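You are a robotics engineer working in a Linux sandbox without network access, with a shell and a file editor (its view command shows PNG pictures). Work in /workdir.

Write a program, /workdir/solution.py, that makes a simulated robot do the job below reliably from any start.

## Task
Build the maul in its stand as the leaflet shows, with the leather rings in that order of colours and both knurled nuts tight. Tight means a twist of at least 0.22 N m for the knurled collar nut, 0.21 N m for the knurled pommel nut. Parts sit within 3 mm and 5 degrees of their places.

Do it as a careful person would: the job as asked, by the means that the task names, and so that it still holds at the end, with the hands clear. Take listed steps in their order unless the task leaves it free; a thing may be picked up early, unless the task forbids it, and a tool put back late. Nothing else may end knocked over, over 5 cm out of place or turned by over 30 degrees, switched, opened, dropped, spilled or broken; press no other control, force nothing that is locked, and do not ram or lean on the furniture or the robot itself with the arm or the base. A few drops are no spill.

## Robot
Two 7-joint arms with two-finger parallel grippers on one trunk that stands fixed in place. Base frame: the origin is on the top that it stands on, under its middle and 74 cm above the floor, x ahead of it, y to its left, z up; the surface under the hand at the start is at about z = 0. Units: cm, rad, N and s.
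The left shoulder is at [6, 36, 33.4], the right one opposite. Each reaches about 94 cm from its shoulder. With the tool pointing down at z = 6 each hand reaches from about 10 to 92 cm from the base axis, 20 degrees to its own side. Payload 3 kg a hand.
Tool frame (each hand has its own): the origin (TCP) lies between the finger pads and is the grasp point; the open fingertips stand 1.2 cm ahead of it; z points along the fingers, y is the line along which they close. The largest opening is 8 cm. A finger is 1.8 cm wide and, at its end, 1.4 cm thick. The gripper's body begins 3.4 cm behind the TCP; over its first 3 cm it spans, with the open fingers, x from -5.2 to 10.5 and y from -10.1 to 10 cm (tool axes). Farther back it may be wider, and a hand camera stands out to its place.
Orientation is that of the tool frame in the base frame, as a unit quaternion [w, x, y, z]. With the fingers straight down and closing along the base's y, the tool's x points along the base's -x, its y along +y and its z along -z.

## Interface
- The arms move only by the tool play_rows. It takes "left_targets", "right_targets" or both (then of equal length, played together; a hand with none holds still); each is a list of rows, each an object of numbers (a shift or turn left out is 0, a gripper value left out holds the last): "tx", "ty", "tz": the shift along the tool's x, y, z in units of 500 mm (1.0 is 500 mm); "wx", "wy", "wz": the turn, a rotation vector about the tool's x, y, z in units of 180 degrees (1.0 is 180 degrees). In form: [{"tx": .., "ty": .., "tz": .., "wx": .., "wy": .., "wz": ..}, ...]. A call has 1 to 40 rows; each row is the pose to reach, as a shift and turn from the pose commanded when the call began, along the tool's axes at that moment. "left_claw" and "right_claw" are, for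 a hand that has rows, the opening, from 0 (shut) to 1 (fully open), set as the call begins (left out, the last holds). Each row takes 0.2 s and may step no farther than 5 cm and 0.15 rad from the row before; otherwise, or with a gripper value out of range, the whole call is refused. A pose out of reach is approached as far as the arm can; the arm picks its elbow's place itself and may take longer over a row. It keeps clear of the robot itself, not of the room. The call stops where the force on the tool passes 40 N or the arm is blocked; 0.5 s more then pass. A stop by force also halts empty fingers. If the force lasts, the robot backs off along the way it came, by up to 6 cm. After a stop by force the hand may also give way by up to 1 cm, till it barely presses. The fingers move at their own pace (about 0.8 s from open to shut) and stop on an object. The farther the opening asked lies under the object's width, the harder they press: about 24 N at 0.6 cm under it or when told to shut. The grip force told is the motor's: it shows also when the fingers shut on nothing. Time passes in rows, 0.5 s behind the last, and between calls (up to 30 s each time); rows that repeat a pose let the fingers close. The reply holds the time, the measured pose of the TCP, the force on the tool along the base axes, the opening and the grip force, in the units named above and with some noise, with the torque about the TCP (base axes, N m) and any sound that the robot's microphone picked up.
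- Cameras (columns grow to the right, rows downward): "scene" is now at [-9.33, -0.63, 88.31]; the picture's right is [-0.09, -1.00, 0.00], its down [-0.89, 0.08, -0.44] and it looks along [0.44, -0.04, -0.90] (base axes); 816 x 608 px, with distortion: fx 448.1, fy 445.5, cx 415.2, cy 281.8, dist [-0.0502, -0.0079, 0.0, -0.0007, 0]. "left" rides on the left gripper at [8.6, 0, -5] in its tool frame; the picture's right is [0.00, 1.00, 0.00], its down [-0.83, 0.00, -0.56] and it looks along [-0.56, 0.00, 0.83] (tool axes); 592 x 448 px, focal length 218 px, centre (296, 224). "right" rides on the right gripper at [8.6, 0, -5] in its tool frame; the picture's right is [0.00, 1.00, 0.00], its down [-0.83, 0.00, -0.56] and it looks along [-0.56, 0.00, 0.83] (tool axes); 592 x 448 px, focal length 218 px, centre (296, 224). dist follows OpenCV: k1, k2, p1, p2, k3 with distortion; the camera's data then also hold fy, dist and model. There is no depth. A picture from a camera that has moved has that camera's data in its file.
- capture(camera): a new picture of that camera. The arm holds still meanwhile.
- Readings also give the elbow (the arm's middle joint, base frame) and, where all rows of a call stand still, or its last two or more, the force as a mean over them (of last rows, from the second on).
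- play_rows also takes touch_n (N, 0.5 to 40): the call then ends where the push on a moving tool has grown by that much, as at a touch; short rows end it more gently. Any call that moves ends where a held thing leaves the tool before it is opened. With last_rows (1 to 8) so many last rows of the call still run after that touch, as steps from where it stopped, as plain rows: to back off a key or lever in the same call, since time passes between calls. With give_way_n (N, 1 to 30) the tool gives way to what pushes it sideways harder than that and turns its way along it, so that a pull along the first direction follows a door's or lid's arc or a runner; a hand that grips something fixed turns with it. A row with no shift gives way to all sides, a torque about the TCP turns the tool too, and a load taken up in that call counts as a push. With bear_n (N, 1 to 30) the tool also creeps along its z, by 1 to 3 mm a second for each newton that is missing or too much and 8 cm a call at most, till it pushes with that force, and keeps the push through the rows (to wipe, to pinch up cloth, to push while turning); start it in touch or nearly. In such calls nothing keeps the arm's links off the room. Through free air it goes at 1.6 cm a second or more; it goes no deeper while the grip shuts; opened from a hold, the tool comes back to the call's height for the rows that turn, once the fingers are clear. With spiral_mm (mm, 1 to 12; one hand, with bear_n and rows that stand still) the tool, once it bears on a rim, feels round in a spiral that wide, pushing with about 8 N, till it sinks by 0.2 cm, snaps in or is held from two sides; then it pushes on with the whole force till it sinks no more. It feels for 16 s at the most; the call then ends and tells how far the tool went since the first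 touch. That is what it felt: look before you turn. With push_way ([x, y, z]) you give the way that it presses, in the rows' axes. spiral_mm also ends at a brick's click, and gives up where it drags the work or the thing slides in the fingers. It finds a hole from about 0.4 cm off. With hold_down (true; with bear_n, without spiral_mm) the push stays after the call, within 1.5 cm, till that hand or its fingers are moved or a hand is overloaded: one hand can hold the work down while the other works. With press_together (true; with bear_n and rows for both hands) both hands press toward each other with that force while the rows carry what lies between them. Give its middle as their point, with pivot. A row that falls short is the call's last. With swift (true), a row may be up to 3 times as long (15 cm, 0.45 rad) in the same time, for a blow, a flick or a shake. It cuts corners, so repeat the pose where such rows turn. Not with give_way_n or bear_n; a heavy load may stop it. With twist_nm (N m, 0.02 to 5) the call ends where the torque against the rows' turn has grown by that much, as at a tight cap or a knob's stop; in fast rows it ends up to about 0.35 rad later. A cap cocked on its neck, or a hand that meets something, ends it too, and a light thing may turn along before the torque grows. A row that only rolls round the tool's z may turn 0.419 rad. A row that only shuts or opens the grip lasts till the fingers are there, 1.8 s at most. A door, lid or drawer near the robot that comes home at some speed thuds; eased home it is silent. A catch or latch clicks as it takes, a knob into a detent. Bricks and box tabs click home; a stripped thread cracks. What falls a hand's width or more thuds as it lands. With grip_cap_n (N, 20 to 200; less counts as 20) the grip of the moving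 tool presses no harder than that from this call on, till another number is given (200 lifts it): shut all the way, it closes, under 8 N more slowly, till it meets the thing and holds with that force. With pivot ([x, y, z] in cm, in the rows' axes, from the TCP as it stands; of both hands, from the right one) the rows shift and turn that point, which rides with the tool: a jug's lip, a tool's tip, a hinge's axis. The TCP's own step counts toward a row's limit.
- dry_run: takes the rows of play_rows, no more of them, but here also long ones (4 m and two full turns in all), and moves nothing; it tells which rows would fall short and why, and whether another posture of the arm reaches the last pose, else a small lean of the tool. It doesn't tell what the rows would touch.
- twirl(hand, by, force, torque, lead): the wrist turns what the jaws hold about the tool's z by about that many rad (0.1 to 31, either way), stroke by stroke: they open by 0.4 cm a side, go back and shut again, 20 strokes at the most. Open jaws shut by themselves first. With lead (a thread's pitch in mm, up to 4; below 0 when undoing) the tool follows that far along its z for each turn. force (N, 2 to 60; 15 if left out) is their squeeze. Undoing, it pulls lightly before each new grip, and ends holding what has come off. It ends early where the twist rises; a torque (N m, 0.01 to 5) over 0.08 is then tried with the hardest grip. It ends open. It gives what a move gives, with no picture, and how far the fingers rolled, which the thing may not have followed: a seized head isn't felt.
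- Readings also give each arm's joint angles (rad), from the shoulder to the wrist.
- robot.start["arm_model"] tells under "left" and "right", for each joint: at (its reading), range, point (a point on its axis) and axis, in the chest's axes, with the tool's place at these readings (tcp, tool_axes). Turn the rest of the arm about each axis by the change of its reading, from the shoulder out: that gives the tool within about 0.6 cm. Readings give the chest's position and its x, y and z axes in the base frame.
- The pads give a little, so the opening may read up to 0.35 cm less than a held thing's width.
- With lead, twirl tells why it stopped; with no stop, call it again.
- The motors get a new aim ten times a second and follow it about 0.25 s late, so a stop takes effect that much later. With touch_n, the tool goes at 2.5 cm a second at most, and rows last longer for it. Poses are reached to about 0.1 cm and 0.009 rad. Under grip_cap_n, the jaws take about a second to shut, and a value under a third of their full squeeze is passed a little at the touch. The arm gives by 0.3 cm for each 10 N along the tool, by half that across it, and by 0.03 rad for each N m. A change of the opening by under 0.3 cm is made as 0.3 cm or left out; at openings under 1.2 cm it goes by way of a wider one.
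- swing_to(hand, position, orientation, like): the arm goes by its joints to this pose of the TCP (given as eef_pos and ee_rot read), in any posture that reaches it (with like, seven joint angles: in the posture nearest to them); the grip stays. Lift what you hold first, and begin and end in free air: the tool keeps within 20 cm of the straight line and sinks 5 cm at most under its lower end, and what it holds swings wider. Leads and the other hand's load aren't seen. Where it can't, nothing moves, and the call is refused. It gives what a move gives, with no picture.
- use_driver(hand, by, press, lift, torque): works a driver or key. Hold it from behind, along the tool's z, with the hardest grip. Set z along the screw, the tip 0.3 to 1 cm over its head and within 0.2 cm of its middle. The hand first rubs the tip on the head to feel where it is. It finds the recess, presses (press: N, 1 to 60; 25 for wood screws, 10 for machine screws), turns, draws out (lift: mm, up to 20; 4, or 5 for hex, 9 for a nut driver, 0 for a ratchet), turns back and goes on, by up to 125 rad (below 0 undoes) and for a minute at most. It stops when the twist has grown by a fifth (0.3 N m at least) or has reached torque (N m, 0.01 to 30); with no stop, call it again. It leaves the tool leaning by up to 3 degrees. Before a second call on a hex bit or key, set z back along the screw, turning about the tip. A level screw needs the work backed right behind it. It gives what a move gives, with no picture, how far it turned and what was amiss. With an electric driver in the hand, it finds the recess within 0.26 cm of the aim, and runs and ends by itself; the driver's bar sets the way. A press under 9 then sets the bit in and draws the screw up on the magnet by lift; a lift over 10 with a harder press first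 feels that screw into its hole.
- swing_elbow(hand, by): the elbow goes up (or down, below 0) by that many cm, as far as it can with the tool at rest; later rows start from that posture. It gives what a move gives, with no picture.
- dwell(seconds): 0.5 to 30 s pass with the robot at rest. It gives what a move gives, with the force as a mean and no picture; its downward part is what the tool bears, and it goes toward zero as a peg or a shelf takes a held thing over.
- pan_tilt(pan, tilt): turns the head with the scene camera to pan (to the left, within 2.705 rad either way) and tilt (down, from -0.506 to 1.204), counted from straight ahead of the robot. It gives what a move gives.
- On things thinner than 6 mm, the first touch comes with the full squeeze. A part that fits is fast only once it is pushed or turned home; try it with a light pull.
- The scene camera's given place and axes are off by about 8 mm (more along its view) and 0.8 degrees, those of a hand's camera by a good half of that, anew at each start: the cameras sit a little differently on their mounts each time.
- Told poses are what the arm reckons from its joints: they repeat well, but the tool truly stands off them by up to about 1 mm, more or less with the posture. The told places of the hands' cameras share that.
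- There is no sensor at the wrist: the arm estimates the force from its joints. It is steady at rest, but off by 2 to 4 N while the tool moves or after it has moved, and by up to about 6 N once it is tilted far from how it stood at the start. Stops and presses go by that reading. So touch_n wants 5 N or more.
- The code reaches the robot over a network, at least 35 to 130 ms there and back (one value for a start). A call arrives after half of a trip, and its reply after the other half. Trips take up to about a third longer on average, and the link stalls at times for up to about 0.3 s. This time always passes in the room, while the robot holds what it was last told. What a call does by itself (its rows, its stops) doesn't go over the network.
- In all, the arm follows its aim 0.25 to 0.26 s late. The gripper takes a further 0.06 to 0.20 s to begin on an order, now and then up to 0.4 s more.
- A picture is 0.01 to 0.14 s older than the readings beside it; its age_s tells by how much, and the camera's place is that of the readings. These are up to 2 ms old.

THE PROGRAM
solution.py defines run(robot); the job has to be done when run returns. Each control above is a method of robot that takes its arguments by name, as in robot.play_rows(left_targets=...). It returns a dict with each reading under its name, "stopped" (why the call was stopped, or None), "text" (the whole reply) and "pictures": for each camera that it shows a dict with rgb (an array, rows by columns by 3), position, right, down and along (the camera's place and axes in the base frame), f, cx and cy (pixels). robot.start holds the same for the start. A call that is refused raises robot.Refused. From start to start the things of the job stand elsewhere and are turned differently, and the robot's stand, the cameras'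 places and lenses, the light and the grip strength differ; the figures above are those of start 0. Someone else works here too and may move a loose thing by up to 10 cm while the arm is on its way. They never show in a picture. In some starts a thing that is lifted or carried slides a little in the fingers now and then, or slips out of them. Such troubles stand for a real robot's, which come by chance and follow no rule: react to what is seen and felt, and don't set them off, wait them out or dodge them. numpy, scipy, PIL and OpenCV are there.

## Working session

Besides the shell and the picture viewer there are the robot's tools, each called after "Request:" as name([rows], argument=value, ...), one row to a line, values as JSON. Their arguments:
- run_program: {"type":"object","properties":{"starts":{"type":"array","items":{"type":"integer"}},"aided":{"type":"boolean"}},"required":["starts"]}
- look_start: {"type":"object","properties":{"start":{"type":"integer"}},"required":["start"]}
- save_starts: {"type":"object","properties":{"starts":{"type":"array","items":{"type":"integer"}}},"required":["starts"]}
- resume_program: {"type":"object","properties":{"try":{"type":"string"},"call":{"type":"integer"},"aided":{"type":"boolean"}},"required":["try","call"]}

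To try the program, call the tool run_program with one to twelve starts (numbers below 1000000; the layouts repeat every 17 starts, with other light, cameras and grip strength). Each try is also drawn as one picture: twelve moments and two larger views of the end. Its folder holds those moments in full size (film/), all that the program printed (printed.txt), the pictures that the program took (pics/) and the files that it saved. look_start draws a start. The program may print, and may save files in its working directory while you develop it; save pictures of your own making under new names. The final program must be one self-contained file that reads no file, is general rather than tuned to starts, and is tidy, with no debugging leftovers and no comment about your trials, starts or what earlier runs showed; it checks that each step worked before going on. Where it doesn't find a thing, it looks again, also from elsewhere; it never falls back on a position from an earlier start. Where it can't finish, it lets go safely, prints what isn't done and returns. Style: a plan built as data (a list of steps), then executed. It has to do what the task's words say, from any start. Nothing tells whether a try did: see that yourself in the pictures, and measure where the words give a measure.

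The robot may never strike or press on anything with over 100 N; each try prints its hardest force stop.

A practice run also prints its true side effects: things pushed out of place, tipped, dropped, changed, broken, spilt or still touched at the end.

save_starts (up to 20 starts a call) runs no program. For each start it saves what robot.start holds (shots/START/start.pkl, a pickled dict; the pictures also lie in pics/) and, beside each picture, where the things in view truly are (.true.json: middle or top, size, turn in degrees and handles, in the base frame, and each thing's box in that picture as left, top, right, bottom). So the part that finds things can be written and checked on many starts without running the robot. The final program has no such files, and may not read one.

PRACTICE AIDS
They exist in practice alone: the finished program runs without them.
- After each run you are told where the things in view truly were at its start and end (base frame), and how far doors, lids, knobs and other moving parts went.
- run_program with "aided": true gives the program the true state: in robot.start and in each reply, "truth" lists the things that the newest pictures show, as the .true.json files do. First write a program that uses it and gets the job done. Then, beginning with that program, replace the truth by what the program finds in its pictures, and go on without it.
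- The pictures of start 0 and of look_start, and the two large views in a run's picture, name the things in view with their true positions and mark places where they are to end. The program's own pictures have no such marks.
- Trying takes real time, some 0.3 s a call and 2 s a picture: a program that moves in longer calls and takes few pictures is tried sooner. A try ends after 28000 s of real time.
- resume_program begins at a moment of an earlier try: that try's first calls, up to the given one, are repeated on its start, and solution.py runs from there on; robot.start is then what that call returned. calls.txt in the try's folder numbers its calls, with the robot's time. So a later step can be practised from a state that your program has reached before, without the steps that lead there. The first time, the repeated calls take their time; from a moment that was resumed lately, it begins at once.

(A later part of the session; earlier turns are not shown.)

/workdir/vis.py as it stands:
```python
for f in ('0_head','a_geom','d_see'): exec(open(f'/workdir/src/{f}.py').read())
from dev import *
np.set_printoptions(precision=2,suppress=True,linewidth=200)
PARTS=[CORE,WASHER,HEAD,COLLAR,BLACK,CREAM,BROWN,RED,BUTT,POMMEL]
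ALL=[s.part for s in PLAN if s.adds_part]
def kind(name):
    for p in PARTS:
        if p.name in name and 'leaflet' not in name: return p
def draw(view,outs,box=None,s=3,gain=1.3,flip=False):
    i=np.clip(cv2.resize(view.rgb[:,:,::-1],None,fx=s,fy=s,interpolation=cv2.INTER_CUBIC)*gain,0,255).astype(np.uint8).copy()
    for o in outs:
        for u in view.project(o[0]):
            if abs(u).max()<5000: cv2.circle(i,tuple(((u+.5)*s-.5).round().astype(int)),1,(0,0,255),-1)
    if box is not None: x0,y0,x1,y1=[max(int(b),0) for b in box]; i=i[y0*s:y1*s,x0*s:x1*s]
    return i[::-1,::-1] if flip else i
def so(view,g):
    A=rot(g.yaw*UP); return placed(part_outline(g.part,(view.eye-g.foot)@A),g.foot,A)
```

```bash
cd /workdir && cat src/d_see.py
```

```text
# ---------------------------------------------------------------- outlines
# An outline is an array of edge points and their tangents, shaped (2, points, 3).


def placed(outline, origin, axes=np.eye(3)):
    points, tangents = outline @ axes.T
    return np.array([points + origin, tangents])


def joined(*outlines):
    return np.concatenate(outlines, 1)


def rim(radius, z, count=48):
    return np.array([radius * spokes(count) + z * UP, np.cross(UP, spokes(count))])


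def segment(start, end, spacing=0.25):
    start, end = np.array(start, float), np.array(end, float)
    shares = np.linspace(0.12, 0.88, int(np.linalg.norm(end - start) / spacing) + 1)[:, None]
    return np.array([start + shares * (end - start), np.ones_like(shares) * unit(end - start)])


def hexagon(across, z):
    """A level hexagon with one flat facing along x."""
    side = segment([across / 2, -across / 12 ** 0.5, z], [across / 2, across / 12 ** 0.5, z])
    return joined(*(placed(side, 0, rot(k * np.pi / 3 * UP)) for k in range(6)))


def stand_outline():
    corners = np.array([[1, 1, 0], [-1, 1, 0], [-1, -1, 0], [1, -1, 0]])
    bolts = [placed(rim(0.55, 1.75, 12), corner * [2.2, 4.77, 0]) for corner in corners]
    socket = placed(joined(hexagon(SOCKET_ACROSS, SOCKET_TOP), hexagon(5.4, SOCKET_TOP)), 0, rot(np.pi / 2 * UP))
    return joined(socket, *bolts)


def tip_outline(eye, top):
    """The threaded tip of the rod: its end, its sides and the lower border of its thread."""
    toward = unit(at(eye, 0))
    side, ahead = 0.4 * np.cross(UP, toward), spokes(32) @ toward
    return joined(rim(0.31, top, 32)[:, ahead < -0.3], rim(0.4, top - 1.35, 32)[:, ahead > 0.3],
                  *(segment(s * side + (top - 1.35) * UP, s * side + top * UP, 0.12) for s in (-1, 1)))


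def part_outline(part, eye):
    """The edges of a part that show from the eye, all in the part's own axes."""
    pieces = []
    if part is CORE:
        for edge, end_shows in ((hexagon(FOOT_ACROSS, 0.0), eye[2] < 0), (hexagon(FOOT_ACROSS, 1.0), eye[2] > 1)):
            pieces.append(edge[:, end_shows | (((eye - edge[0]) * np.cross(edge[1], UP)).sum(1) > 0)])
    rims = np.array([rim(radius, z) for radius, z in [(0, part.profile[0][1]), *part.profile, (0, part.height)]])
    slopes = np.diff(rims[:, 0], axis=0)
    normals = unit(np.cross(rims[1:, 1], slopes))
    facing = ((eye - rims[1:, 0]) * normals).sum(-1) > 0
    creased = (normals[:-1] * normals[1:]).sum(-1) < 0.6
    for edge, shows in zip(rims[1:-1], (facing[:-1] != facing[1:]) | facing[:-1] & creased):
        if np.ptp(edge[0, :, 0]) > 2:
            pieces.append(edge[:, shows])
    for face, spoke in np.argwhere(facing != np.roll(facing, 1, 1)):
        pieces.append(segment(rims[face, 0, spoke], rims[face + 1, 0, spoke], 0.25 + part.height / 60))
    if part is POMMEL:
        pieces.append(rims[2][:, facing[1]])
    if part.hole and (eye[2] < 0 or eye[2] > part.height and part is not POMMEL):
        pieces.append(rim(part.hole, part.height * (eye[2] > 0), 20))
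    return joined(*pieces)


# ---------------------------------------------------------------- seeing


def tone(rgb):
    """Lightness, red over green and green over blue, on a scale where the light is an offset."""
    return np.log(np.maximum(rgb, 0) + 4) @ np.array([[1 / 3, 1, 0], [1 / 3, -1, 1], [1 / 3, 0, -1]], np.float32)


def likeness(tones, colour):
    """From 1 where the tones match a colour to 0; vivid colours get more leeway."""
    plain, glancing = np.array(colour)
    leeway = 0.07 + 0.12 * np.hypot(plain[1], plain[2]) + np.array([0.16, 0, 0])
    off, sheen = (tones - plain) / leeway, (glancing - plain) / leeway
    off -= np.clip(off @ sheen / (sheen @ sheen), 0, 1)[..., None] * sheen
    return np.exp(-0.5 * (off ** 2).sum(-1)).astype(np.float32)


class View:
    """A picture and the pose of its camera, corrected by the way the camera sits on its mount."""

    FINGER_ROW = 286

    def __init__(self, picture, mount=np.zeros(6)):
        self.picture = picture
        self.rgb = np.asarray(picture["rgb"], np.float32)
        left, _, right = np.linalg.svd(np.stack([picture[key] for key in ("right", "down", "along")], 1))
        self.given = np.array(picture["position"]), left @ right
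        self.eye, self.axes = self.given
        self.correct(mount)

    def correct(self, mount):
        eye, axes = self.given
        self.eye, self.axes = eye + axes @ mount[:3], axes @ rot(mount[3:])

    def project(self, points):
        lens = self.picture
        local = (points - self.eye) @ self.axes
        flat = local[..., :2] / np.maximum(local[..., 2:], 0.1)
        if "dist" in lens:
            square = np.minimum((flat ** 2).sum(-1, keepdims=True), 2)
            flat = flat * (1 + lens["dist"][0] * square + lens["dist"][1] * square ** 2)
        return flat * [lens["f"], lens.get("fy", lens["f"])] + [lens["cx"] - 0.5, lens["cy"] - 0.5]

    def shows(self, points):
        """Which points lie in the picture, short of a hand's own fingers."""
        pixels = self.project(points)
        height, width = self.rgb.shape[:2]
        bottom = height - 3 if "dist" in self.picture else self.FINGER_ROW
        return ((pixels > 2) & (pixels < [width - 3, bottom])).all(-1)

    def sample(self, pixels):
        maps = np.clip(pixels, -9, 9999).astype(np.float32).reshape(-1, pixels.shape[-2], 2)
        return cv2.remap(self.rgb, maps, None, cv2.INTER_LINEAR).reshape(*pixels.shape[:-1], 3)

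    def tones(self, points):
        return tone(self.sample(self.project(points)))

    def light(self, grid, seen):
        """The tone that the mat would have at each point of a level grid, as told by bare mat and wood."""
        tones = self.tones(grid)
        casts = level_grid(0, 0.28, 0.02).reshape(-1, 3)[:, [2, 0, 1]]
        samples = tones[seen][::seen.sum() // 1000 + 1] - USUAL_LIGHT - casts[:, None]
        votes = sum((np.abs(samples - ground) < [0.7, 0.03, 0.04]).all(-1).sum(1) for ground in (0, WOOD_TONE))
        light = USUAL_LIGHT + casts[np.argmax(votes * (1 - 5 * (casts ** 2).sum(1)))]
        offsets = tones - np.where((tones - light)[..., 1:].sum(-1, keepdims=True) > 0.38, WOOD_TONE, 0)
        for spread in ([0.7, 0.06, 0.09], [0.4, 0.06, 0.09]):
            bare = seen & (np.abs(offsets - light) < spread).all(-1)
            if bare.sum() > 50:
                light = np.median(offsets[bare], 0)
        blur = 3.0 / gap(grid[0, 0], grid[0, 1])
        weight, shade = (cv2.GaussianBlur(np.float32(bare * values), None, blur)
                         for values in (1, offsets[..., 0] - light[0]))
        return light + (shade / (weight + 0.05))[..., None] * [1, 0, 0]

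    def daylight(self, centre, leaflet=None):
        """The same for the whole bench around a place."""
        grid = level_grid(at(centre, 0), 25, 0.5)
        hidden = leaflet.hides(self.eye, grid) if leaflet else np.False_
        return np.median(self.light(grid, self.shows(grid) & ~hidden), (0, 1))

    def normals(self, points, tangents):
        """Pixels of outline points and the directions across the outline there."""
        pixels = self.project(points)
        along = unit(self.project(points + 0.01 * tangents) - pixels)
        return pixels, along[..., ::-1] * [1, -1]

    def contrast(self, points, tangents):
        """From 0 to 1: how plainly the picture has an edge at each outline point."""
        pixels, across = self.normals(points, tangents)
        colours = np.log([self.sample(pixels + side * across) + 10 for side in (-1, -3, 1, 3)])
        narrow, wide = ((colours[:2] - colours[2:]) ** 2).sum(-1)
        return narrow / (narrow + 0.1 * wide + 0.02)

    def edges(self, outline, reach):
        """The strongest edge within reach pixels across each outline point, and the direction across."""
        pixels, across = self.normals(*outline)
        steps = np.arange(-reach - 1, reach + 1.01, 0.25)
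        lines = pixels[:, None] + steps[:, None] * across[:, None]
        colours = sum(self.sample(lines + side * across[:, None, ::-1] * [1, -1]) for side in (-1, 0, 1))
        slope = np.linalg.norm(colours[:, 8:] - colours[:, :-8], axis=2)
        near = np.abs(np.arange(slope.shape[1]) - slope.argmax(1)[:, None]) < 7
        weights = np.maximum(slope - 0.7 * slope.max(1, keepdims=True), 0) * near + 1e-9
        return pixels + (weights @ steps[4:-4] / weights.sum(1))[:, None] * across, across

    def search(self, outline, shifts):
        """The shift at which an outline best meets the picture's edges, and how well."""
        shifts = shifts.reshape(-1, 3)
        scores = self.contrast(outline[0] + shifts[:, None], outline[1]).mean(1)
        return scores.max(), shifts[scores.argmax()]


def fit(model, guess, spread, reaches=(3, 2, 2)):
    """Refine parameters, known to about their spread, until model's (view, outline) pairs lie on edges.

    Also gives the share of the outline points that then have an edge within a pixel."""
    guess = found = np.array(guess, float)
    for reach in reaches:
        edges = [view.edges(outline, reach) for view, outline in model(found)]

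        def misses(values):
            return np.concatenate([((view.project(outline[0]) - pixels) * across).sum(1)
                                   for (view, outline), (pixels, across) in zip(model(values), edges)])

        def costs(values):
            off = misses(values) * 4 / reach
            return np.append(reach / 4 * np.sign(off) * np.log1p(off ** 2) ** 0.5, 0.5 * (values - guess) / spread)

        found = least_squares(costs, found, x_scale=spread, max_nfev=25).x
    return found, float(np.mean(np.abs(misses(found)) < 1))


@dataclass(eq=False)
class Sighting:
    part: Part
    foot: np.ndarray   # where it rests on the bench
    score: float
    yaw: float = 0.0
    fall: float = 0.0  # how far it has toppled toward its yaw

    @property
    def lies(self):
        return 0 < self.fall < np.pi

    @property
    def size(self):
        """Radius and height of the room that it takes."""
        radius, height = self.part.bulk
        return (np.hypot(radius, height / 2), 2 * radius) if self.lies else (self.part.radius, self.part.height)

    @property
    def pose(self):
        """The middle of the part's own foot, and its axes."""
        radius, height = self.part.bulk
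        axes = rot(self.yaw * UP) @ rot([0, self.fall, 0])
        return self.foot + np.abs(axes[2]) @ [radius, 0, height / 2] * UP - height / 2 * axes[:, 2], axes

    def outline(self, view):
        origin, axes = self.pose
        return placed(part_outline(self.part, (view.eye - origin) @ axes), origin, axes)


def sharpen(view, thing):
    """Fit a sighting to a fraction of a pixel."""
    outline = placed(thing.outline(view), -thing.foot)
    found, _ = fit(lambda values: [(view, placed(outline, at(values, 0), rot(values[2] * UP)))],
                   [*thing.foot[:2], 0], np.array([0.5, 0.5, 0.2 if thing.part is CORE or thing.lies else 1e-3]))
    thing.foot, thing.yaw = at(found, 0), thing.yaw + found[2]


def examine(view, part, foot, fall):
    """Fit a part's outline near a place, toppled by the given angle and turned any way."""
    step, leeway = np.linalg.norm(view.eye - foot) / view.picture["f"] * 1.5, 2.4 if part is HEAD else 1.2
    yaws, sparse = np.arange(6) * np.pi / 18 if part is CORE else [0.0], 1
    if 0 < fall < np.pi:
        yaws, sparse = np.arange(0, part.period, 0.03 if part is CORE else 0.15), 3
    options = [Sighting(part, foot, 0.0, yaw, fall) for yaw in yaws]
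    for thing in options:
        outline = thing.outline(view)
        _, shift = view.search(outline[:, ::sparse], level_grid(0, leeway, max(step, leeway / 12)))
        thing.score, shift = view.search(outline, level_grid(shift, step, step / 3))
        thing.foot = foot + shift
    options = sorted(options, key=lambda thing: -thing.score)[:3]
    for thing in options:
        if thing.lies:
            sharpen(view, thing)
            thing.score = view.contrast(*thing.outline(view)).mean()
    return max(options, key=lambda thing: thing.score)


def looks_like(view, thing, light):
    """From 0 to 1: whether the top has the part's colour, and a hole where it should have one."""
    part, (origin, axes) = thing.part, thing.pose
    if thing.lies:
        back = origin + 2 * part.hole * UP + np.linspace(0.3, 0.7, 20)[:, None] * part.height * axes[:, 2]
        return likeness(np.median(view.tones(back), 0) - light, part.colour) ** 0.3
    top, middle = (view.tones(thing.foot + rim(r, part.bulk[1])[0]) for r in (0.67 * part.bulk[0], 0.25))
    top = np.median(top, 0)
    dark = (top[0] - np.percentile(middle[:, 0], 20)) / 0.3
    hole = 1.0 if part in (CORE, BLACK) else np.clip(2 - dark if part is POMMEL and not thing.fall else dark, 0, 1)
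    return likeness(top - light, part.colour) ** 0.3 * (0.6 + 0.4 * hole)


def find_parts(view, parts, upset, centre, half, leaflet, least):
    """Sightings of loose parts within a rectangle: patches of their colour that also have their outline.

    The upset ones among them are also sought lying on their side or upside down."""
    step = 0.25
    grid = level_grid(at(centre, 0), half, step)
    light = view.light(grid, view.shows(grid) & ~leaflet.hides(view.eye, grid))
    distance = np.linalg.norm(level_grid(0, 5, step), axis=2)
    sightings = []
    for part, fall in [(part, fall) for part in parts for fall in [0.0] + part.falls * (part in upset)]:
        radius, height = part.bulk
        tops = grid + (radius if 0 < fall < np.pi else 0.8 * height) * UP
        seen = view.shows(tops) & ~leaflet.hides(view.eye, tops)
        inside, around = distance < radius, (distance > radius + 0.8) & (distance < radius + 1.8)
        kernel = np.float32(inside / inside.sum() - 0.7 * around / around.sum())
        patch = cv2.filter2D(likeness(view.tones(tops) - light, part.colour) * seen, -1, kernel)
        peaks = np.argwhere((patch == maximum_filter(patch, 13)) & (patch > 0.12) & seen)
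        for cell in sorted(map(tuple, peaks), key=lambda cell: -patch[cell])[:9]:
            sighting = examine(view, part, grid[cell], fall)
            sighting.score *= looks_like(view, sighting, light[cell]) * (0.95 if fall else 1)
            sightings.append(sighting)
    kept = []
    for sighting in sorted(sightings, key=lambda sighting: -sighting.score):
        if sighting.score > least and all(gap(sighting.foot, other.foot) > 2.6 for other in kept):
            kept.append(sighting)
    return kept


def find_stand(view, centre, half):
    """Where the stand is: all green, with mat and no paper around it; or None."""
    step = 0.4
    grid = level_grid(at(centre, 1.5), half, step)
    seen = view.shows(grid)
    tones = view.tones(grid) - view.light(grid, seen)
    size = np.abs(level_grid(0, 9, step))[..., :2]
    inside, near, far = ((size < np.add([3.3, 5.7], margin)).all(-1) for margin in (0, 1, 3))

    def share(image, mask):
        return cv2.filter2D(np.float32(image * seen), -1, np.float32(mask / mask.sum()))

    green = np.clip(-10 * tones[..., 1] - 0.6, 0, 1)
    score = share(green, inside) - share(green + likeness(tones, PAPER), far & ~near)
    score *= np.minimum(2.5 * share(likeness(tones, MAT), far & ~near), 1)
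    cell = np.unravel_index(score.argmax(), score.shape)
    return at(grid[cell], 0) if score[cell] > 0.45 else None


def calibrate(views, mount, stand, leeway, known=False):
    """How a camera sits on its mount, where the stand is, and how well the views bear that out."""
    outline = stand_outline()

    def model(values):
        for view in views:
            view.correct(values[:6])
        return [(view, placed(outline, values[6:9], rot(values[9] * UP))) for view in views]

    def misses(values):
        pixels = [view.project(shape[0]) - mark for (view, shape), mark in zip(model(values), marks)]
        return np.append(np.concatenate(pixels) / 10, (values - guess) / spread)

    guess = np.array([*mount, *stand, 0.0])
    spread = np.array([0.6] * 3 + [0.015] * 3 + ([0.01] * 4 if known else [3, 3, 0.01, 0.01]))
    shifts = level_grid(0, leeway, 0.15)
    marks = [view.project(shape[0] + view.search(shape, shifts)[1]) for view, shape in model(guess)]
    found, quality = fit(model, least_squares(misses, guess, x_scale=spread, loss="soft_l1").x, spread, (3, 3, 2, 2))
    return found[:6], at(found[6:8], 0), quality


@dataclass
class Leaflet:
    """The leaning board of instructions, whose drawings must not be taken for parts."""

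    edge: np.ndarray  # middle of its lower edge
    yaw: float

    HALF_WIDTH, LENGTH, LEAN = 21.0, 30.6, np.pi / 6

    @property
    def axes(self):
        """Into the board, along its lower edge, and up its slope."""
        return rot(self.yaw * UP) @ rot([0, self.LEAN, 0])

    def hides(self, eye, points):
        eye, points = (eye - self.edge) @ self.axes, (points - self.edge) @ self.axes
        share = eye[0] / np.where(points[..., 0] == eye[0], 1e-6, eye[0] - points[..., 0])
        _, side, up = np.moveaxis(eye + share[..., None] * (points - eye), -1, 0)
        return (share > 0) & (share < 1) & (np.abs(side) < self.HALF_WIDTH + 0.5) & (up > -1) & (up < self.LENGTH + 1)

    def border(self, margin):
        """Points that lie a margin inside the board's lower edge and the lower ends of its sides."""
        side = self.HALF_WIDTH - margin
        points = [(0, y, margin) for y in np.linspace(-19, 19, 14)]
        points += [(0, y, z) for y in (-side, side) for z in np.linspace(2, 10, 5)]
        return np.array(points) @ self.axes.T + self.edge


def find_leaflet(view, stand):
    """The leaflet behind the stand: paper inside its border and none outside."""
    light = view.daylight(stand)
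    places = level_grid(stand + [16, 0, 0], (9, 18), 0.4).reshape(-1, 3)
    options = []
    for yaw in np.linspace(-0.2, 0.2, 17):
        inside, outside = (likeness(view.tones(Leaflet(places[:, None], yaw).border(margin)) - light, PAPER).mean(1)
                           for margin in (0.4, -0.4))
        options.append((np.max(inside - outside), Leaflet(places[np.argmax(inside - outside)], yaw)))
    score, leaflet = max(options, key=lambda option: option[0])
    return leaflet if score > 0.15 else None


def find_core_shift(view, foot, axes, shifts):
    """At which shift along its axis the core's tip shows, and how plainly: its sides end there, in an arc."""
    toward = unit(at((view.eye - foot) @ axes, 0))
    side, top = 0.4 * np.cross(UP, toward), CORE.height + 0.1
    arc = rim(0.31, top, 32)[:, spokes(32) @ toward < -0.3]
    below, above = (joined(*(segment(s * side + z * UP, s * side + (z + 0.5) * UP, 0.06) for s in (-1, 1)))
                    for z in (top - 0.7, top))
    moves = (shifts[:, None, None] * UP + np.linspace(-0.4, 0.4, 17)[:, None] * side)[:, :, None] @ axes.T
    scores = sum(sign * view.contrast(points + moves, tangents).mean(-1)
                 for sign, (points, tangents) in zip((1, 1, -1), (placed(o, foot, axes) for o in (arc, below, above))))
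    scores = scores.max(1) - 0.2 * np.abs(shifts)
    return shifts[scores.argmax()], scores.max()


def find_held(view, part, foot, axes, tcp, tool, standing):
    """The pose of a part between the fingers, where it may have slid or swung from the pose expected.

    One picture cannot tell a slide downward from one toward the camera. So a part that still stands on the
    bench is taken to have slid level, and a lifted one downward."""
    if part is CORE:
        outline, play = hexagon(FOOT_ACROSS, 1.0), np.full(3, 0.002)
        if not standing:
            foot = foot + find_core_shift(view, foot, axes, np.arange(-1.2, 0.01, 0.04))[0] * axes[:, 2]
    else:
        outline = part_outline(part, (view.eye - foot) @ axes)
        play = np.array([0.3, 0.1, 0.002] if standing else [0.002, 0.1, 0.3])
    ways = np.array([np.cross(tool[:, 1], UP), tool[:, 1], UP])

    def pose(values):
        turn = rot(values[3] * tool[:, 1])
        return tcp + turn @ (foot - tcp) + values[:3] @ ways, turn @ axes @ rot(values[4] * UP)

    def model(values):
        return [(view, placed(outline * (1 + values[5] * (1 - UP)), *pose(values)))]

    shares = level_grid([0 if standing else -2, 0, 0], 0 if part is CORE else (2.4, 2), 0.2).reshape(-1, 3)
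    slides = (shares[:, [0, 1, 0]] * play) @ ways
    options = []
    for swing in np.linspace(-0.45, 0.45, 2 * round(4 * part.grip) + 1):
        score, shift = view.search(model(np.array([0, 0, 0, swing, 0, 0]))[0][1], slides)
        options.append((score - 0.1 * abs(swing) - 0.03 * np.linalg.norm(shift), [*(ways @ shift), swing, 0, 0]))
    _, guess = max(options, key=lambda option: option[0])
    spread = np.array([*np.maximum(play, [0, 0.03, 0]), 0.1, 0.01 if part is CORE else 1e-3, 0.03])
    return pose(fit(model, guess, spread)[0])


def find_axis(view, outline, axis):
    """Where an outline that belongs on the maul's axis shows, close to where it is expected."""
    _, shift = view.search(placed(outline, axis), level_grid(0, 0.27, 0.03))
    found, _ = fit(lambda values: [(view, placed(outline, at(values, 0)))], (axis + shift)[:2], np.full(2, 0.03), [1.5])
    return at(found, 0)


def find_gap(view, nut, seat):
    """How high a nut on the rod stands over its seat; None if it does not show."""
    outline = placed(part_outline(nut, view.eye - seat - 0.5 * UP), seat)
    aside = np.linspace(-0.2, 0.2, 9)[:, None, None] * unit(np.cross(UP, view.eye - seat))
    _, shift = view.search(outline, aside + np.arange(-0.3, 1.5, 0.04)[:, None] * UP)
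    found, quality = fit(lambda values: [(view, placed(outline, values))], shift, np.array([0.01, 0.01, 0.3]), (2, 1.5))
    return found[2] if quality > 0.4 else None


def sits_at(view, part, foot, leaflet):
    """Whether a view from above shows a part at a place on the maul's axis, by its far edge and its colour."""
    if part is CORE:
        shift, score = find_core_shift(view, foot, np.eye(3), np.arange(-0.2, 1.0, 0.04))
        print("sits", shift, score)  # DEV
        return shift < 0.45 and score > 0.9
    eye = view.eye - foot
    outline = part_outline(part, eye)
    far = (outline[0] @ unit(at(eye, 0)) < 0.2 * part.radius) & (outline[0, :, 2] > part.height / 2)
    beside_rod = np.abs(outline[0] @ unit(np.cross(UP, eye))) > 0.65
    edge, shift = view.search(placed(outline[:, far & beside_rod], foot), level_grid(0, 0.2, 0.04))
    colour = looks_like(view, Sighting(part, foot + shift, edge), view.daylight(foot, leaflet))
    print("sits", edge, colour)  # DEV
    return edge > 0.55 and colour > 0.4
```

```bash
cd /workdir && cat src/b_kin.py src/c_arm.py; cat devrun.py; cat mk.sh res.sh
```

```text
# ---------------------------------------------------------------- kinematics


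class Chain:
    """Kinematics of one arm; every method takes one set of joint angles or a batch of them."""

    def __init__(self, model, chest, chest_axes):
        self.ref = np.array(model["at"])
        self.low, self.high = np.array(model["range"]).T
        self.points = np.array(model["point"]) @ chest_axes + chest
        self.axes = unit(np.array(model["axis"]) @ chest_axes)
        self.tcp = np.array(model["tcp"]) @ chest_axes + chest
        self.tool_ref = (np.array(model["tool_axes"]) @ chest_axes).T
        self.shoulder = self.points[0]
        self.skew = np.cross(np.eye(3), self.axes[:, None])

    def links(self, q):
        """Turn and shift of each link from the reference posture, the fixed base first."""
        angle = (np.asarray(q) - self.ref)[..., None, None]
        own = np.eye(3) + np.sin(angle) * self.skew + (1 - np.cos(angle)) * (self.skew @ self.skew)
        moved = self.points[..., None] - own @ self.points[..., None]
        turns = np.zeros(angle.shape[:-3] + (8, 3, 3)) + np.eye(3)
        shifts = np.zeros(angle.shape[:-3] + (8, 3, 1))
        for j in range(7):
            turns[..., j + 1, :, :] = turns[..., j, :, :] @ own[..., j, :, :]
            shifts[..., j + 1, :, :] = shifts[..., j, :, :] + turns[..., j, :, :] @ moved[..., j, :, :]
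        return turns, shifts[..., 0]

    def tool(self, q):
        turns, shifts = self.links(q)
        return turns[..., 7, :, :] @ self.tcp + shifts[..., 7, :], turns[..., 7, :, :] @ self.tool_ref

    def solve(self, q, pos, axes, rounds):
        """Smallest joint change that brings the tool to a pose; also the miss in cm and the agility."""
        for step in range(rounds + 1):
            turns, shifts = self.links(q)
            tcp = turns[:, 7] @ self.tcp + shifts[:, 7]
            twist = rotvec(axes @ (turns[:, 7] @ self.tool_ref).transpose(0, 2, 1))
            error = np.concatenate([(pos - tcp) / 40, twist], 1)
            spin = (turns[:, :7] @ self.axes[..., None])[..., 0]
            lever = tcp[:, None] - (turns[:, :7] @ self.points[..., None])[..., 0] - shifts[:, :7]
            jacobian = np.concatenate([np.cross(spin, lever) / 40, spin], 2)
            square = jacobian.transpose(0, 2, 1) @ jacobian
            if step == rounds:
                return q, 40 * np.linalg.norm(error, axis=1), np.sqrt(np.abs(np.linalg.det(square)))
            change = (jacobian @ np.linalg.solve(square + 1e-3 * np.eye(6), error[..., None]))[..., 0]
            q = q + change / np.maximum(1, np.abs(change).max(1, keepdims=True) / 0.4)
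            middle = (self.low[6] + self.high[6]) / 2
            if rounds > 10:
                q[:, 6] = middle + wrap(q[:, 6] - middle)
                q[:, :6] = np.clip(q[:, :6], self.low[:6] + 0.15, self.high[:6] - 0.15)

    def slack(self, q):
        """How far the joint nearest to an end stop is from it."""
        return np.minimum(q - self.low, self.high - q).min(-1)

    def seeds(self, pos, count, rng):
        """Elbow-up postures that face each of the given places, from plain to wide-swung."""
        reach = np.repeat(pos - self.shoulder, count, 0)
        spread = np.tile(np.linspace(0, 1, count) ** 0.5, len(pos))[:, None]
        q = rng.uniform(-1, 1, (len(reach), 7)) * spread * [1.4, 0.9, 1.4, 0.6, 1.6, 0.7, 0.0]
        q += [0.0, 0.1, 0.0, 2.2, 0.0, 1.0, -0.8]
        q[:, 0] += np.arctan2(reach[:, 1], reach[:, 0]) * self.axes[0, 2]
        return q

    def body(self):
        """Balls that wrap the arm in its reference posture, as rows of link, centre and radius."""
        shoulder, _, upper_end, elbow, wrist, _, _ = self.points
        upper = unit(upper_end - shoulder)
        fore = self.axes[4] * np.sign(self.axes[4] @ (wrist - elbow))
        side, hinge, tool = self.axes[1], self.axes[3], self.tool_ref[:, 2]
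        bend = self.axes[5] * np.sign(self.axes[0, 2])
        roll = self.tcp + ((wrist - self.tcp) @ tool) * tool
        balls = [(0, at(shoulder, z) + [x, y, 0], r) for x, y, z, r in
                 [(0, 0, 9, 8.9), (0, 0, 1, 8), (-8, 4, 2, 7), (-8, -4, 2, 7), (-6, 0, 8, 7)]]
        balls += [(1, at(shoulder, z), 6.2) for z in (16, 22)]
        for s in (-1, 1):
            balls += [(1, shoulder + s * 7.5 * side, 6.3), (1, shoulder + s * 3.5 * side - 7 * UP, 6.2),
                      (2, shoulder + s * 3.5 * side + 7 * upper, 6.2), (3, elbow + s * 5.5 * hinge, 6.0),
                      (3, (elbow + shoulder + 25 * upper) / 2 + s * 3 * hinge, 6.0),
                      (4, (elbow + wrist - 30 * fore) / 2 + s * 3 * hinge, 6.0)]
        balls += [(2, shoulder + d * upper, 6.2) for d in (13, 19, 25)]
        balls += [(5, wrist - d * fore + s * bend, r) for d, s, r in
                  [(29, 0, 6.2), (23, 0, 6.2), (18, 3.5, 5.5), (12, 7.5, 4.5), (6, 8.5, 4.5), (0, 7.5, 5.8)]]
        balls += [(6, wrist + 0.5 * bend, 5.6), (6, (wrist + roll) / 2, 5.2)]
        balls += [(6, roll + d * tool, 5.0) for d in (-5, -1, 3, 7)]
        hand = [(0, y, z, 3.1) for y in (-7.8, -4, 0, 4, 7.8) for z in (-6, -9)]
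        return balls + self.on_tool(hand + [(-3, 0, -7, 2.75), (0, 6, -13, 3.4), (0, -6, -13, 3.4)])

    def on_tool(self, balls):
        return [(7, self.tcp + self.tool_ref @ ball[:3], ball[3]) for ball in balls]

    def place(self, balls, q):
        """Centres of the balls in each posture, and their radii."""
        link, centres, radii = map(np.array, zip(*balls))
        turns, shifts = self.links(q)
        return np.einsum("...sij,sj->...si", turns[..., link, :, :], centres) + shifts[..., link, :], radii


def ball_gaps(centres, radii, others, other_radii):
    """Smallest gap between two sets of balls, for each posture."""
    square = ((centres ** 2).sum(-1)[..., None] + (others ** 2).sum(-1)[..., None, :]
              - 2 * centres @ np.swapaxes(others, -1, -2))
    return (np.sqrt(np.maximum(square, 0)) - radii[:, None] - other_radii).min((-1, -2))


def find_way(nodes, free):
    """The nodes that lead from the first node to the second by free steps, with corners cut; or none."""
    costs = ((nodes[:, None] - nodes) ** 2).sum(2) + 0.2
    known = set()
    for _ in range(150):
        before = dijkstra(costs, indices=1, return_predecessors=True)[1]
        if before[0] < 0:
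            break
        way = [0]
        while way[-1] != 1:
            way.append(before[way[-1]])
        for a, b in set(zip(way, way[1:])) - known:
            known.add((a, b))
            if not free(nodes[a], nodes[b]):
                costs[a, b] = costs[b, a] = np.inf
        if np.isfinite(costs[way[:-1], way[1:]]).all():
            stops = [0]
            while stops[-1] != 1:
                stops.append(next(b for b in way[::-1] if free(nodes[stops[-1]], nodes[b])))
            return list(nodes[stops[1:]])
    return []


def solid(origin, yaw, faces):
    """A convex body from faces given as (outward normal, a point on the face) in its own axes."""
    turn = rot([0, 0, yaw])
    normals = unit(np.array([face[0] for face in faces], float)) @ turn.T
    points = np.array([face[1] for face in faces], float) @ turn.T + at(origin, 0)
    return normals, (normals * points).sum(1)


class Room:
    """What the arms keep clear of: upright posts (x, y, radius, top) and convex solids."""

    def __init__(self):
        self.posts = {}
        self.solids = {}

    def gaps(self, centres, radii, ignore=()):
        least = np.full(centres.shape[:-1], 50.0)
        for name, (x, y, radius, top) in self.posts.items():
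            if name not in ignore:
                out, over = np.hypot(centres[..., 0] - x, centres[..., 1] - y) - radius, centres[..., 2] - top
                outside = np.hypot(np.maximum(out, 0), np.maximum(over, 0))
                least = np.minimum(least, outside + np.minimum(np.maximum(out, over), 0))
        for name, (normals, offsets) in self.solids.items():
            if name not in ignore:
                least = np.minimum(least, (centres @ normals.T - offsets).max(-1))
        return (least - radii).min(-1)

# ---------------------------------------------------------------- moving an arm


class Retry(Exception):
    """A step went wrong in a way that a fresh attempt may cure."""


@dataclass
class Load:
    """A part between the fingers, with its foot and its axes in the tool's axes."""

    part: Part
    foot: np.ndarray
    axes: np.ndarray

    @property
    def balls(self):
        heights = np.arange(min(self.part.height / 2, 1.5), self.part.height, 1.5)
        return [(*(self.foot + z * self.axes[:, 2]), max(self.part.radius, 2.0 * (z < 2))) for z in heights]


class Arm:
    """One arm: its readings, the pose last commanded, and motions that are checked before they run."""

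    SELF_MARGIN = 2.5  # nearer than this to the robot's own body, the controller may refuse
    FINGER = [(0.4, 0.7, 0.5, 0.8), (-0.4, 0.7, 0.5, 0.8), (0, 1, -0.9, 1.2), (0, 1.7, -2.4, 1.4)]
    CAMERA = [(9.2, 0, -5.8, 2.0), (6.2, 0, -7.7, 1.6), (3.8, 0, -8.8, 1.6)]

    def __init__(self, robot, readings, name, room):
        self.robot, self.readings, self.name, self.room = robot, readings, name, room
        self.chain = Chain(readings["arm_model"][name], np.array(readings["chest position"]),
                           np.array(readings["chest axes"]))
        self.balls = self.chain.body()
        self.rng = np.random.default_rng(0)
        self.aim = self.pos, self.axes
        self.other = None
        self.parking = None  # the posture in which it keeps out of the other arm's way
        self.visited = []    # postures that its swings have passed through
        self.load = None
        self.views = []      # its camera's views of the stand
        self.mount = np.zeros(6)
        self.axis = None     # where this arm reckons the middle of the stand to be

    @property
    def pos(self):
        return np.array(self.readings[self.name + "_eef_pos"], float)

    @property
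    def axes(self):
        return Rotation.from_quat(np.roll(self.readings[self.name + "_ee_rot"], -1)).as_matrix()

    @property
    def joints(self):
        return np.array(self.readings[self.name + "_joint angles"], float)

    @property
    def width(self):
        return self.readings[self.name + "_width"]

    @property
    def moment(self):
        return np.array(self.readings[self.name + "_moment"], float)

    @property
    def is_parked(self):
        return self.parking is not None and np.abs(self.joints - self.parking).max() < 0.3

    @property
    def load_pose(self):
        """The foot and the axes of the held part, in the base frame."""
        return self.pos + self.axes @ self.load.foot, self.axes @ self.load.axes

    def hold(self, part, foot, axes):
        self.load = Load(part, (foot - self.pos) @ self.axes, self.axes.T @ axes)

    def send(self, control, **arguments):
        try:
            reply = getattr(self.robot, control)(**arguments)
        except self.robot.Refused as refusal:
            raise Retry(f"{control} was refused: {refusal}") from None
        self.readings.update(reply)
        return reply

    def look(self):
        return View(self.send("capture", camera=self.name)["pictures"][self.name], self.mount)

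    # Rows

    def rows(self, poses):
        pos, axes = self.aim
        keys = ("tx", "ty", "tz", "wx", "wy", "wz")
        return [dict(zip(keys, map(float, [*((p - pos) @ axes / 50), *(rotvec(axes.T @ a) / np.pi)])))
                for p, a in poses]

    def follow(self, poses, opening=None, **options):
        """Play the poses as rows; true if the last one was reached with no stop."""
        if opening is not None:
            options[self.name + "_claw"] = float(np.clip(opening / 8, 0, 1))
        for first in range(0, len(poses), 40):
            batch = poses[first:first + 40]
            reply = self.send("play_rows", **{self.name + "_targets": self.rows(batch)}, **options)
            pos, axes = batch[-1]
            turned = np.linalg.norm(rotvec(axes.T @ self.axes)) < 0.02
            short = "out of reach" in reply["text"] or np.linalg.norm(pos - self.pos) > 0.8
            if reply["stopped"] or short or "bear_n" in options:
                self.aim = self.pos, axes if turned else self.axes
                return False
            self.aim = pos, axes
        return True

    def line(self, pos, axes=None, pace=4.0, **options):
        """Move straight to a pose, easing in and out, by at most pace cm a row."""
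        start, start_axes = self.aim
        turn = rotvec(start_axes.T @ (start_axes if axes is None else axes))
        count = int(np.ceil(np.pi / 2 * max(np.linalg.norm(pos - start) / pace, np.linalg.norm(turn) / 0.13, 0.1)))
        shares = (1 - np.cos(np.pi * np.arange(1, count + 1) / count)) / 2
        return self.follow([(start + s * (pos - start), start_axes @ rot(s * turn)) for s in [*shares, 1.0]],
                           **options)

    def reach(self, pos, axes=None, **options):
        if not self.line(pos, axes, **options):
            raise Retry(f"the {self.name} hand was held up on its way")

    def grip(self, opening, **options):
        self.follow([self.aim] * 2, opening, **options)

    # Clearance and planning

    def clearance(self, q, opening=None, ignore=(), other=None):
        """Gaps that the arm and its load keep from the room and from the robot itself, in each posture."""
        half = (self.width if opening is None else opening) / 2
        low = [(x, s * (half + y), z, r) for s in (-1, 1) for x, y, z, r in self.FINGER]
        low += self.load.balls if self.load else []
        balls = self.balls + self.chain.on_tool(self.CAMERA + low)
        link, number = np.array([ball[0] for ball in balls]), np.arange(len(balls))
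        centres, radii = self.chain.place(balls, q)
        others = self.other.chain.place(self.other.balls, self.other.joints if other is None else other)
        moving, far, near = link >= 2, link >= 6, link <= 1
        high = moving & (number < len(balls) - len(low))
        return np.array([np.minimum(self.room.gaps(centres[:, moving], radii[moving], ignore),
                                    (centres[:, high, 2] - radii[high]).min(1) + 1.0),
                         np.minimum(ball_gaps(centres[:, moving], radii[moving], *others),
                                    ball_gaps(centres[:, far], radii[far], centres[:, near], radii[near]))])

    def trace(self, q, pos, axes, opening, ignore):
        """Follow tool paths from postures as the controller would: end postures and the worst margins."""
        worst = np.inf
        for step in range(pos.shape[1]):
            q, miss, agility = self.chain.solve(q, pos[:, step], axes[:, step], 4)
            gaps = np.where(miss < 0.3, self.clearance(q, opening, ignore, self.other.parking), -50)
            worst = np.minimum(worst, [*gaps, self.chain.slack(q), agility])
        return q, worst

    def rank(self, paths, opening=None, ignore=(), bias=0.0, seeds=10):
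        """Ways to run the given tool paths, best first, as (merit, path number, first posture)."""
        pos = np.array([[p for p, _ in path] for path in paths])
        axes = np.array([[a for _, a in path] for path in paths])
        number = np.repeat(np.arange(len(paths)), seeds)
        q = self.chain.seeds(pos[:, -1], seeds, self.rng)
        q, miss, _ = self.chain.solve(q, pos[number, -1], axes[number, -1], 30)
        q, number = q[miss < 0.05], number[miss < 0.05]
        if not len(q):
            return []
        q, (room, body, slack, agility) = self.trace(q, pos[number, ::-1], axes[number, ::-1], opening, ignore)
        tightest = np.minimum(room, body - self.SELF_MARGIN)
        merit = (np.minimum(tightest, 1.5) + 0.4 * np.minimum(tightest, 4.0) + 4 * np.minimum(slack, 0.35)
                 + 2 * np.minimum(agility, 0.6) - 0.5 * np.abs(q[:, 4]) - 0.5 * np.abs(wrap(q[:, 2]))
                 - 0.1 * np.abs(q - self.joints).max(1) + (np.zeros(len(paths)) + bias)[number])
        good = np.flatnonzero((room > 0) & (body > 0.3) & (slack > 0.1) & (agility > 0.08))
        return [(merit[i], number[i], q[i]) for i in good[np.argsort(-merit[good])]]

    def can_follow(self, path, opening=None, ignore=()):
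        """Whether the tool path can be run from the present posture."""
        _, (room, body, slack, _) = self.trace(self.joints[None], np.array([[p for p, _ in path]]),
                                               np.array([[a for _, a in path]]), opening, ignore)
        if min(room[0], body[0]) < -0.3 or slack[0] < 0.03:
            return False
        return "every row is in reach" in self.send("dry_run", **{self.name + "_targets": self.rows(path)})["text"]

    def route(self, goal):
        """Postures leading to the goal, found among random ones that keep the hand high and its load upright."""
        ends = np.array([self.joints, goal])
        plumb = self.load.axes[:, 2] if self.load else -UP

        def lean(q):
            return np.arccos(np.clip(self.chain.tool(q)[1][:, 2] @ plumb, -1, 1))

        def margins(q):
            pos, axes = self.chain.tool(q)
            lowest = pos[:, 2] + np.minimum(axes[:, 2] @ self.load.foot if self.load else 0, -1.5)
            return np.array([*self.clearance(q), lowest])

        def allowed(q):
            from_ends = np.abs(q[:, None] - ends).max(2)
            wanted = np.minimum((at_ends + from_ends).min(2) - 0.4, [[2.5], [1.5 * self.SELF_MARGIN], [5.0]])
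            return (margins(q) > wanted).all(0) & (lean(q) < steepest) & (self.chain.slack(q) > 0)

        def free(a, b):
            return allowed(np.linspace(a, b, int(np.abs(a - b).max() / 0.04) + 2)).all()

        at_ends = margins(ends)[:, None]
        steepest = max(0.17 if self.load and self.load.part is CORE else 1.1, lean(ends).max() + 0.1)
        if free(*ends):
            return [goal]
        q = ends[0] + np.clip(self.rng.uniform(-0.25, 1.25, (800, 1)), 0, 1) * (ends[1] - ends[0])
        spread, shake = self.rng.uniform(0, 1, (len(q), 1)), self.rng.normal(0, 0.3, (2, *q.shape))
        pos, axes = self.chain.tool(q + spread * shake[0])
        pos += spread * self.rng.uniform(-0.5, 0.5, spread.shape) * (pos - self.chain.shoulder)
        pos[:, 2] = self.rng.uniform(12 + (self.load.part.grip if self.load else 0), 48, len(q))
        q = self.chain.solve(q + spread * shake[1], pos, righting(axes @ plumb) @ axes, 10)[0]
        q = np.array([*q, *self.visited[-20:]])
        return find_way(np.concatenate([ends, q[allowed(q)]]), free)

    def swing(self, goal, pose=None):
        """Travel by the joints to a posture, in legs short enough to keep to the route; true if there is a way."""
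        stops = [self.joints]
        for posture in self.route(goal):
            for legs in range(1, 8):
                way = self.chain.tool(np.linspace(stops[-1], posture, 2 * legs + 1))[0]
                bulge = way[1::2] - (way[:-1:2] + way[2::2]) / 2
                if np.linalg.norm(bulge, axis=1).max() < 9 and bulge[:, 2].min() > -3:
                    break
            stops += list(np.linspace(stops[-1], posture, legs + 1)[1:])
        self.visited += stops[:-1]
        for posture in stops[1:]:
            pos, axes = pose if pose is not None and posture is stops[-1] else self.chain.tool(posture)
            orientation = np.roll(Rotation.from_matrix(axes).as_quat(), 1)
            try:
                reply = self.send("swing_to", hand=self.name, position=pos.tolist(),
                                  orientation=orientation.tolist(), like=posture.tolist())
            except Retry:
                return False
            if reply["stopped"] or np.linalg.norm(self.pos - pos) > 1.0:
                self.aim = self.pos, self.axes
                raise Retry(f"the {self.name} arm was stopped on its way")
            self.aim = pos, axes
        return len(stops) > 1


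# ---- dev hooks
import time as _t
np.set_printoptions(precision=2,suppress=True,linewidth=200)
_LOG=open('log.txt','w'); _print=print
def print(*a):
    _print(*a,file=_LOG,flush=True)
    if isinstance(a[0],str) and any(k in a[0] for k in ('trying again','Not done','built','!!','not felt')): _print(f'#{_SPY.n}',*a)
class Spy:
    def __init__(s,robot): s.r=robot; s.start=robot.start; s.Refused=robot.Refused; s.n=0; s.truth=[]; s.odd=None
    def __getattr__(s,k):
        def f(**a):
            try: t=getattr(s.r,k)(**a)
            except s.r.Refused as e:
                print(f'#{s.n} REFUSED',k,{x:np.round(y,2).tolist() for x,y in a.items() if x in ('position','like','orientation')},str(e)[:200]); raise
            s.n+=1
            if k=='capture':
                s.truth=t.get('truth',[])
                odd=[(x['name'],x['centre'],x['tilt']) for x in s.truth if x.get('tilt',0)>15 and 'leaflet' not in x['name']]
                if odd and odd!=getattr(s,'odd',None): print(f'#{s.n} ODD',odd); s.odd=odd
            h=a.get('hand') or ('left' if 'left_targets' in a else 'right' if 'right_targets' in a else None)
            extra=[l[:170] for l in t['text'].split('\n') if not l.startswith(('left_','right_','clock','chest','head pan','left joints','right joints','taken')) and 'every row is in reach' not in l]
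            if h and 'clock' in t and k!='dry_run' and extra:
                print(f"#{s.n} {t['clock']} {k[:5]} {h[0]}",t[h+'_eef_pos'],'F',t[h+'_force'],'w',t[h+'_width'],*extra)
            elif extra and k!='capture': print(f'#{s.n}',k,*extra)
            return t
        return f
def _true(part,near):
    T=[t for t in _SPY.truth if part.name in t['name'] and 'leaflet' not in t['name']]
    if not T: return ''
    t=min(T,key=lambda t:np.linalg.norm(np.array(t['centre'])-near)); return f"TRUE {t['centre']} yaw {t['yaw']} tilt {t['tilt']} z {t['foot_top_z']}"
def _wrap(name,show):
    f=globals()[name]
    def g(*a,**k):
        r=f(*a,**k); print(f'#{_SPY.n}',name,*show(r,*a)); return r
    globals()[name]=g
_wrap('calibrate',lambda r,v,*a:(len(v),r[0][:3],(r[0][3:]*1000).round(1),r[1],round(r[2],2)))
_cf=Bench.confirm
def _confirm(b,v,t,h):
    t=_cf(b,v,t,h); print(f'#{_SPY.n} sharpen',t.part.name,t.foot,round(float(np.degrees(t.yaw)),1),round(float(t.score),2),'fall',round(t.fall,2),_true(t.part,t.foot)); return t
Bench.confirm=_confirm
_wrap('find_parts',lambda r,v,p,u,*a:([(t.part.name[:5],t.foot[:2].round(1).tolist(),round(float(t.score),2),round(float(t.yaw),2),round(t.fall,1)) for t in r if t.part in u],))
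_wrap('find_held',lambda r,v,p,f,A,tcp,tool,st:(p.name,'foot',r[0],'intool',(r[0]-tcp)@tool,'lean',np.degrees(r[1][:,2]@tool)[:2].round(1),'yaw',round(np.degrees(bearing(r[1][:,0])),1),_true(p,r[0])))
_wrap('sits_at',lambda r,v,p,f,lf:(p.name,f[2],r,_true(p,f)))
_wrap('find_axis',lambda r,v,o,ax:(r-ax,))
_wrap('find_gap',lambda r,v,p,f:(p.name,r if r is None else round(r,2),_true(p,f)))
import pickle,base64
_KEYS=('scene_mount','stand','leaflet','loose','mistaken','wanted')
_PN={p.name:p for p in [st.part for st in PLAN if st.part]}
def _dump(job,done):
    b=job.bench
    d=dict(done=done,scene_mount=b.scene_mount,stand=b.stand,leaflet=(b.leaflet.edge,b.leaflet.yaw),loose=[(t.part.name,t.foot,t.score,t.yaw,t.fall) for t in b.loose],
      wanted=[p.name for p in b.wanted],posts={k:v for k,v in b.room.posts.items() if isinstance(k,str)},solids=b.room.solids,arms=[(a.mount,a.axis,a.parking) for a in b.arms],builders=[a.name for a in b.builders],top=b.stack_top,
      model={k:b.arms[0].readings[k] for k in ('arm_model','chest position','chest axes')},readings={k:v for k,v in b.arms[0].readings.items() if k.startswith(('left_','right_'))})
    pickle.dump(d,open(f'state_{_SPY.n}.pkl','wb')); print(f'#{_SPY.n} STATE done',done)
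_RESUME=None; _UPSET=[]
_FAST=lambda s:False
_co=Job.carry_out; _done=[0]
def _carry_out(job,step):
    if _RESUME and not job.bench.builders: job.bench.prepare()
    ok=_co(job,step); _done[0]+=1
    if ok: _dump(job,_done[0])
    return ok
Job.carry_out=_carry_out
_run=run
def run(robot):
    global _SPY
    _SPY=Spy(robot); t=_t.process_time()
    if _RESUME:
        d=pickle.loads(base64.b64decode(_RESUME[1])); _SPY.n=_RESUME[0]; _SPY.start={**d['model'],**d['readings'],**robot.start}
        def prep(b):
            b.scene_mount,b.stand,b.leaflet,b.wanted=d['scene_mount'],d['stand'],Leaflet(*d['leaflet']),[_PN[n] for n in d['wanted']]
            b.room.posts,b.room.solids=d['posts'],d['solids']; b.note([Sighting(_PN[n],*r) for n,*r in d['loose']])
            b.stack_top=d.get('top',0); b.builders=[a for a in b.arms if a.name in d['builders']]
            for a,v in zip(b.arms,d['arms']): a.mount,a.axis,a.parking=v
            b.upset=set(_UPSET); b.note([t for t in b.loose if t.part not in _UPSET])
        Bench.prepare=prep; _done[0]=d['done']; PLAN[:]=PLAN[d['done']:_RESUME[2]]
    if _FAST(robot.start):
        PLAN[:]=[st if st.seat<10.5 else Step(st.action,st.part,st.seat+1.05) for st in PLAN if 'tighten' not in st.action and st.part not in (BUTT,POMMEL)]
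    _run(_SPY)
    T=_SPY.capture(camera='scene').get('truth',[]); _print('cpu',round(_t.process_time()-t),'calls',_SPY.n)
#!/bin/sh
cd /workdir; cat src/0_head.py src/a_geom.py src/d_see.py src/b_kin.py src/c_arm.py src/e_job.py src/f_job.py src/g_run.py "$@" > solution.py
if [ $# -eq 0 ]; then sed -i '/# DEV$/d' solution.py; fi
#!/bin/sh
# res.sh RUN CALL [last step]: dev build that resumes from a saved state
cd /workdir; sh mk.sh devrun.py; echo "_RESUME=($2,'$(base64 -w0 runs/$1/state_$2.pkl)',${3:-None})" >> solution.py
```

```bash
cd /workdir && cat rp.py | head -60; cat t53.py; ls runs/052_start117/pics | head -40; sed -n 1,60p runs/052_start117/calls.txt | cut -c1-150 | tail -5
```

```text
"""replay helper: pictures of a run by call number, with calibrated mounts"""
from vis import *
import pickle,os,re
class Run:
    def __init__(s,name):
        s.d=f'/workdir/runs/{name}/'
        st=sorted(glob.glob(s.d+'state_*.pkl'),key=lambda f:int(re.findall(r'state_(\d+)',f)[0]))
        s.state=pickle.load(open(st[0],'rb'))
        caps=[int(l.split()[0]) for l in open(s.d+'calls.txt') if 'capture' in l]
        pics=sorted((f for f in glob.glob(s.d+'pics/*.png') if not os.path.basename(f).startswith('000')),key=lambda f:int(os.path.basename(f).split('_')[0]))
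        s.pic=dict(zip(caps[-len(pics):],pics)); s.log=open(s.d+'log.txt').read().split('\n')
    def view(s,n):
        f=s.pic[n]; k=0 if 'left' in f else 1
        v=View(load(f),s.state['scene_mount'] if 'scene' in f else s.state['arms'][k][0]); v.axis=s.state['arms'][k][1]; v.hand='LR'[k]
        eye,A=v.given; C=unit(np.array([[0,1,0],[-0.829,0,-0.559],[-0.559,0,0.829]])).T
        v.tool=A@C.T; v.tcp=eye-v.tool@[8.6,0,-5]
        return v
    def lines(s,key):
        for l in s.log:
            m=re.match(r'#(\d+) '+key+r' ?(.*)',l)
            if m: yield int(m[1]),m[2]
def truth(l):
    m=re.search(r'TRUE \[(.*?)\] yaw (\S+) tilt (\S+) z \[(.*?)\]',l)
    return (np.array(eval(m[1])),float(m[2]),float(m[3]),eval(m[4])) if m else None
def kindof(l): return next(p for p in PARTS if l.startswith(p.name))
def zoom(v,outs,centre,half=40,s=6,gain=1.3):
    c=v.project(centre); return draw(v,outs,(c[0]-half,c[1]-half,c[0]+half,c[1]+half),s,gain,True)
from rp import *
import time
def show(R,k,part,p,half=13):
    v=R.view(k); t=time.process_time(); L=Leaflet(*R.state['leaflet']); out=[]
    for ups in ([],[part]):
        r=[x for x in find_parts(v,[part],ups,np.array(p,float),half,L,0.3) if gap(x.foot,p)<4]
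        out+=[(x.foot[:2].round(2).tolist(),round(float(x.score),2),round(float(np.degrees(x.yaw))),round(x.fall,1)) for x in r[:1]]
    print(k,R.pic[k][-9:-4],round(np.linalg.norm(v.eye-p)),out,f'{time.process_time()-t:.1f}s')
    return [zoom(v,[x.outline(v)],x.foot+UP,int(np.clip(900/np.linalg.norm(v.eye-p)*v.picture['f']/218,20,80)),3) for x in r[:1]]
if __name__=='__main__':
    ims=[]
    R=Run('049_start106')
    for k in (196,203,205,212,215,217,219,222,224):
        if R.view(k).shows(np.array([27.4,33.9,2.6])): ims+=show(R,k,HEAD,(27.4,33.9,0))
    R=Run('049_start117')
    for k in (671,679,682,690,706,709,726,734,737):
        if R.view(k).shows(np.array([27.2,5.8,1.4])): ims+=show(R,k,POMMEL,(27.2,5.8,0))
    cv2.imwrite('v/a.png',tile([cv2.resize(np.ascontiguousarray(i),(200,200)) for i in ims],6))
728_scene.json
728_scene.png
730_scene.json
730_scene.png
739_right.json
739_right.png
742_right.json
742_right.png
747_right.json
747_right.png
749_right.json
749_right.png
756_right.json
756_right.png
774_left.json
774_left.png
780_left.json
780_left.png
783_left.json
783_left.png
789_left.json
789_left.png
796_left.json
796_left.png
799_left.json
799_left.png
807_left.json
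807_left.png
820_right.json
820_right.png
823_right.json
823_right.png
831_right.json
831_right.png
846_left.json
846_left.png
849_left.json
849_left.png
856_left.json
856_left.png
56 105.2 s swing_to
57 107.1 s swing_to
58 109.4 s swing_to
59 112.3 s swing_to
60 115.2 s swing_to
```

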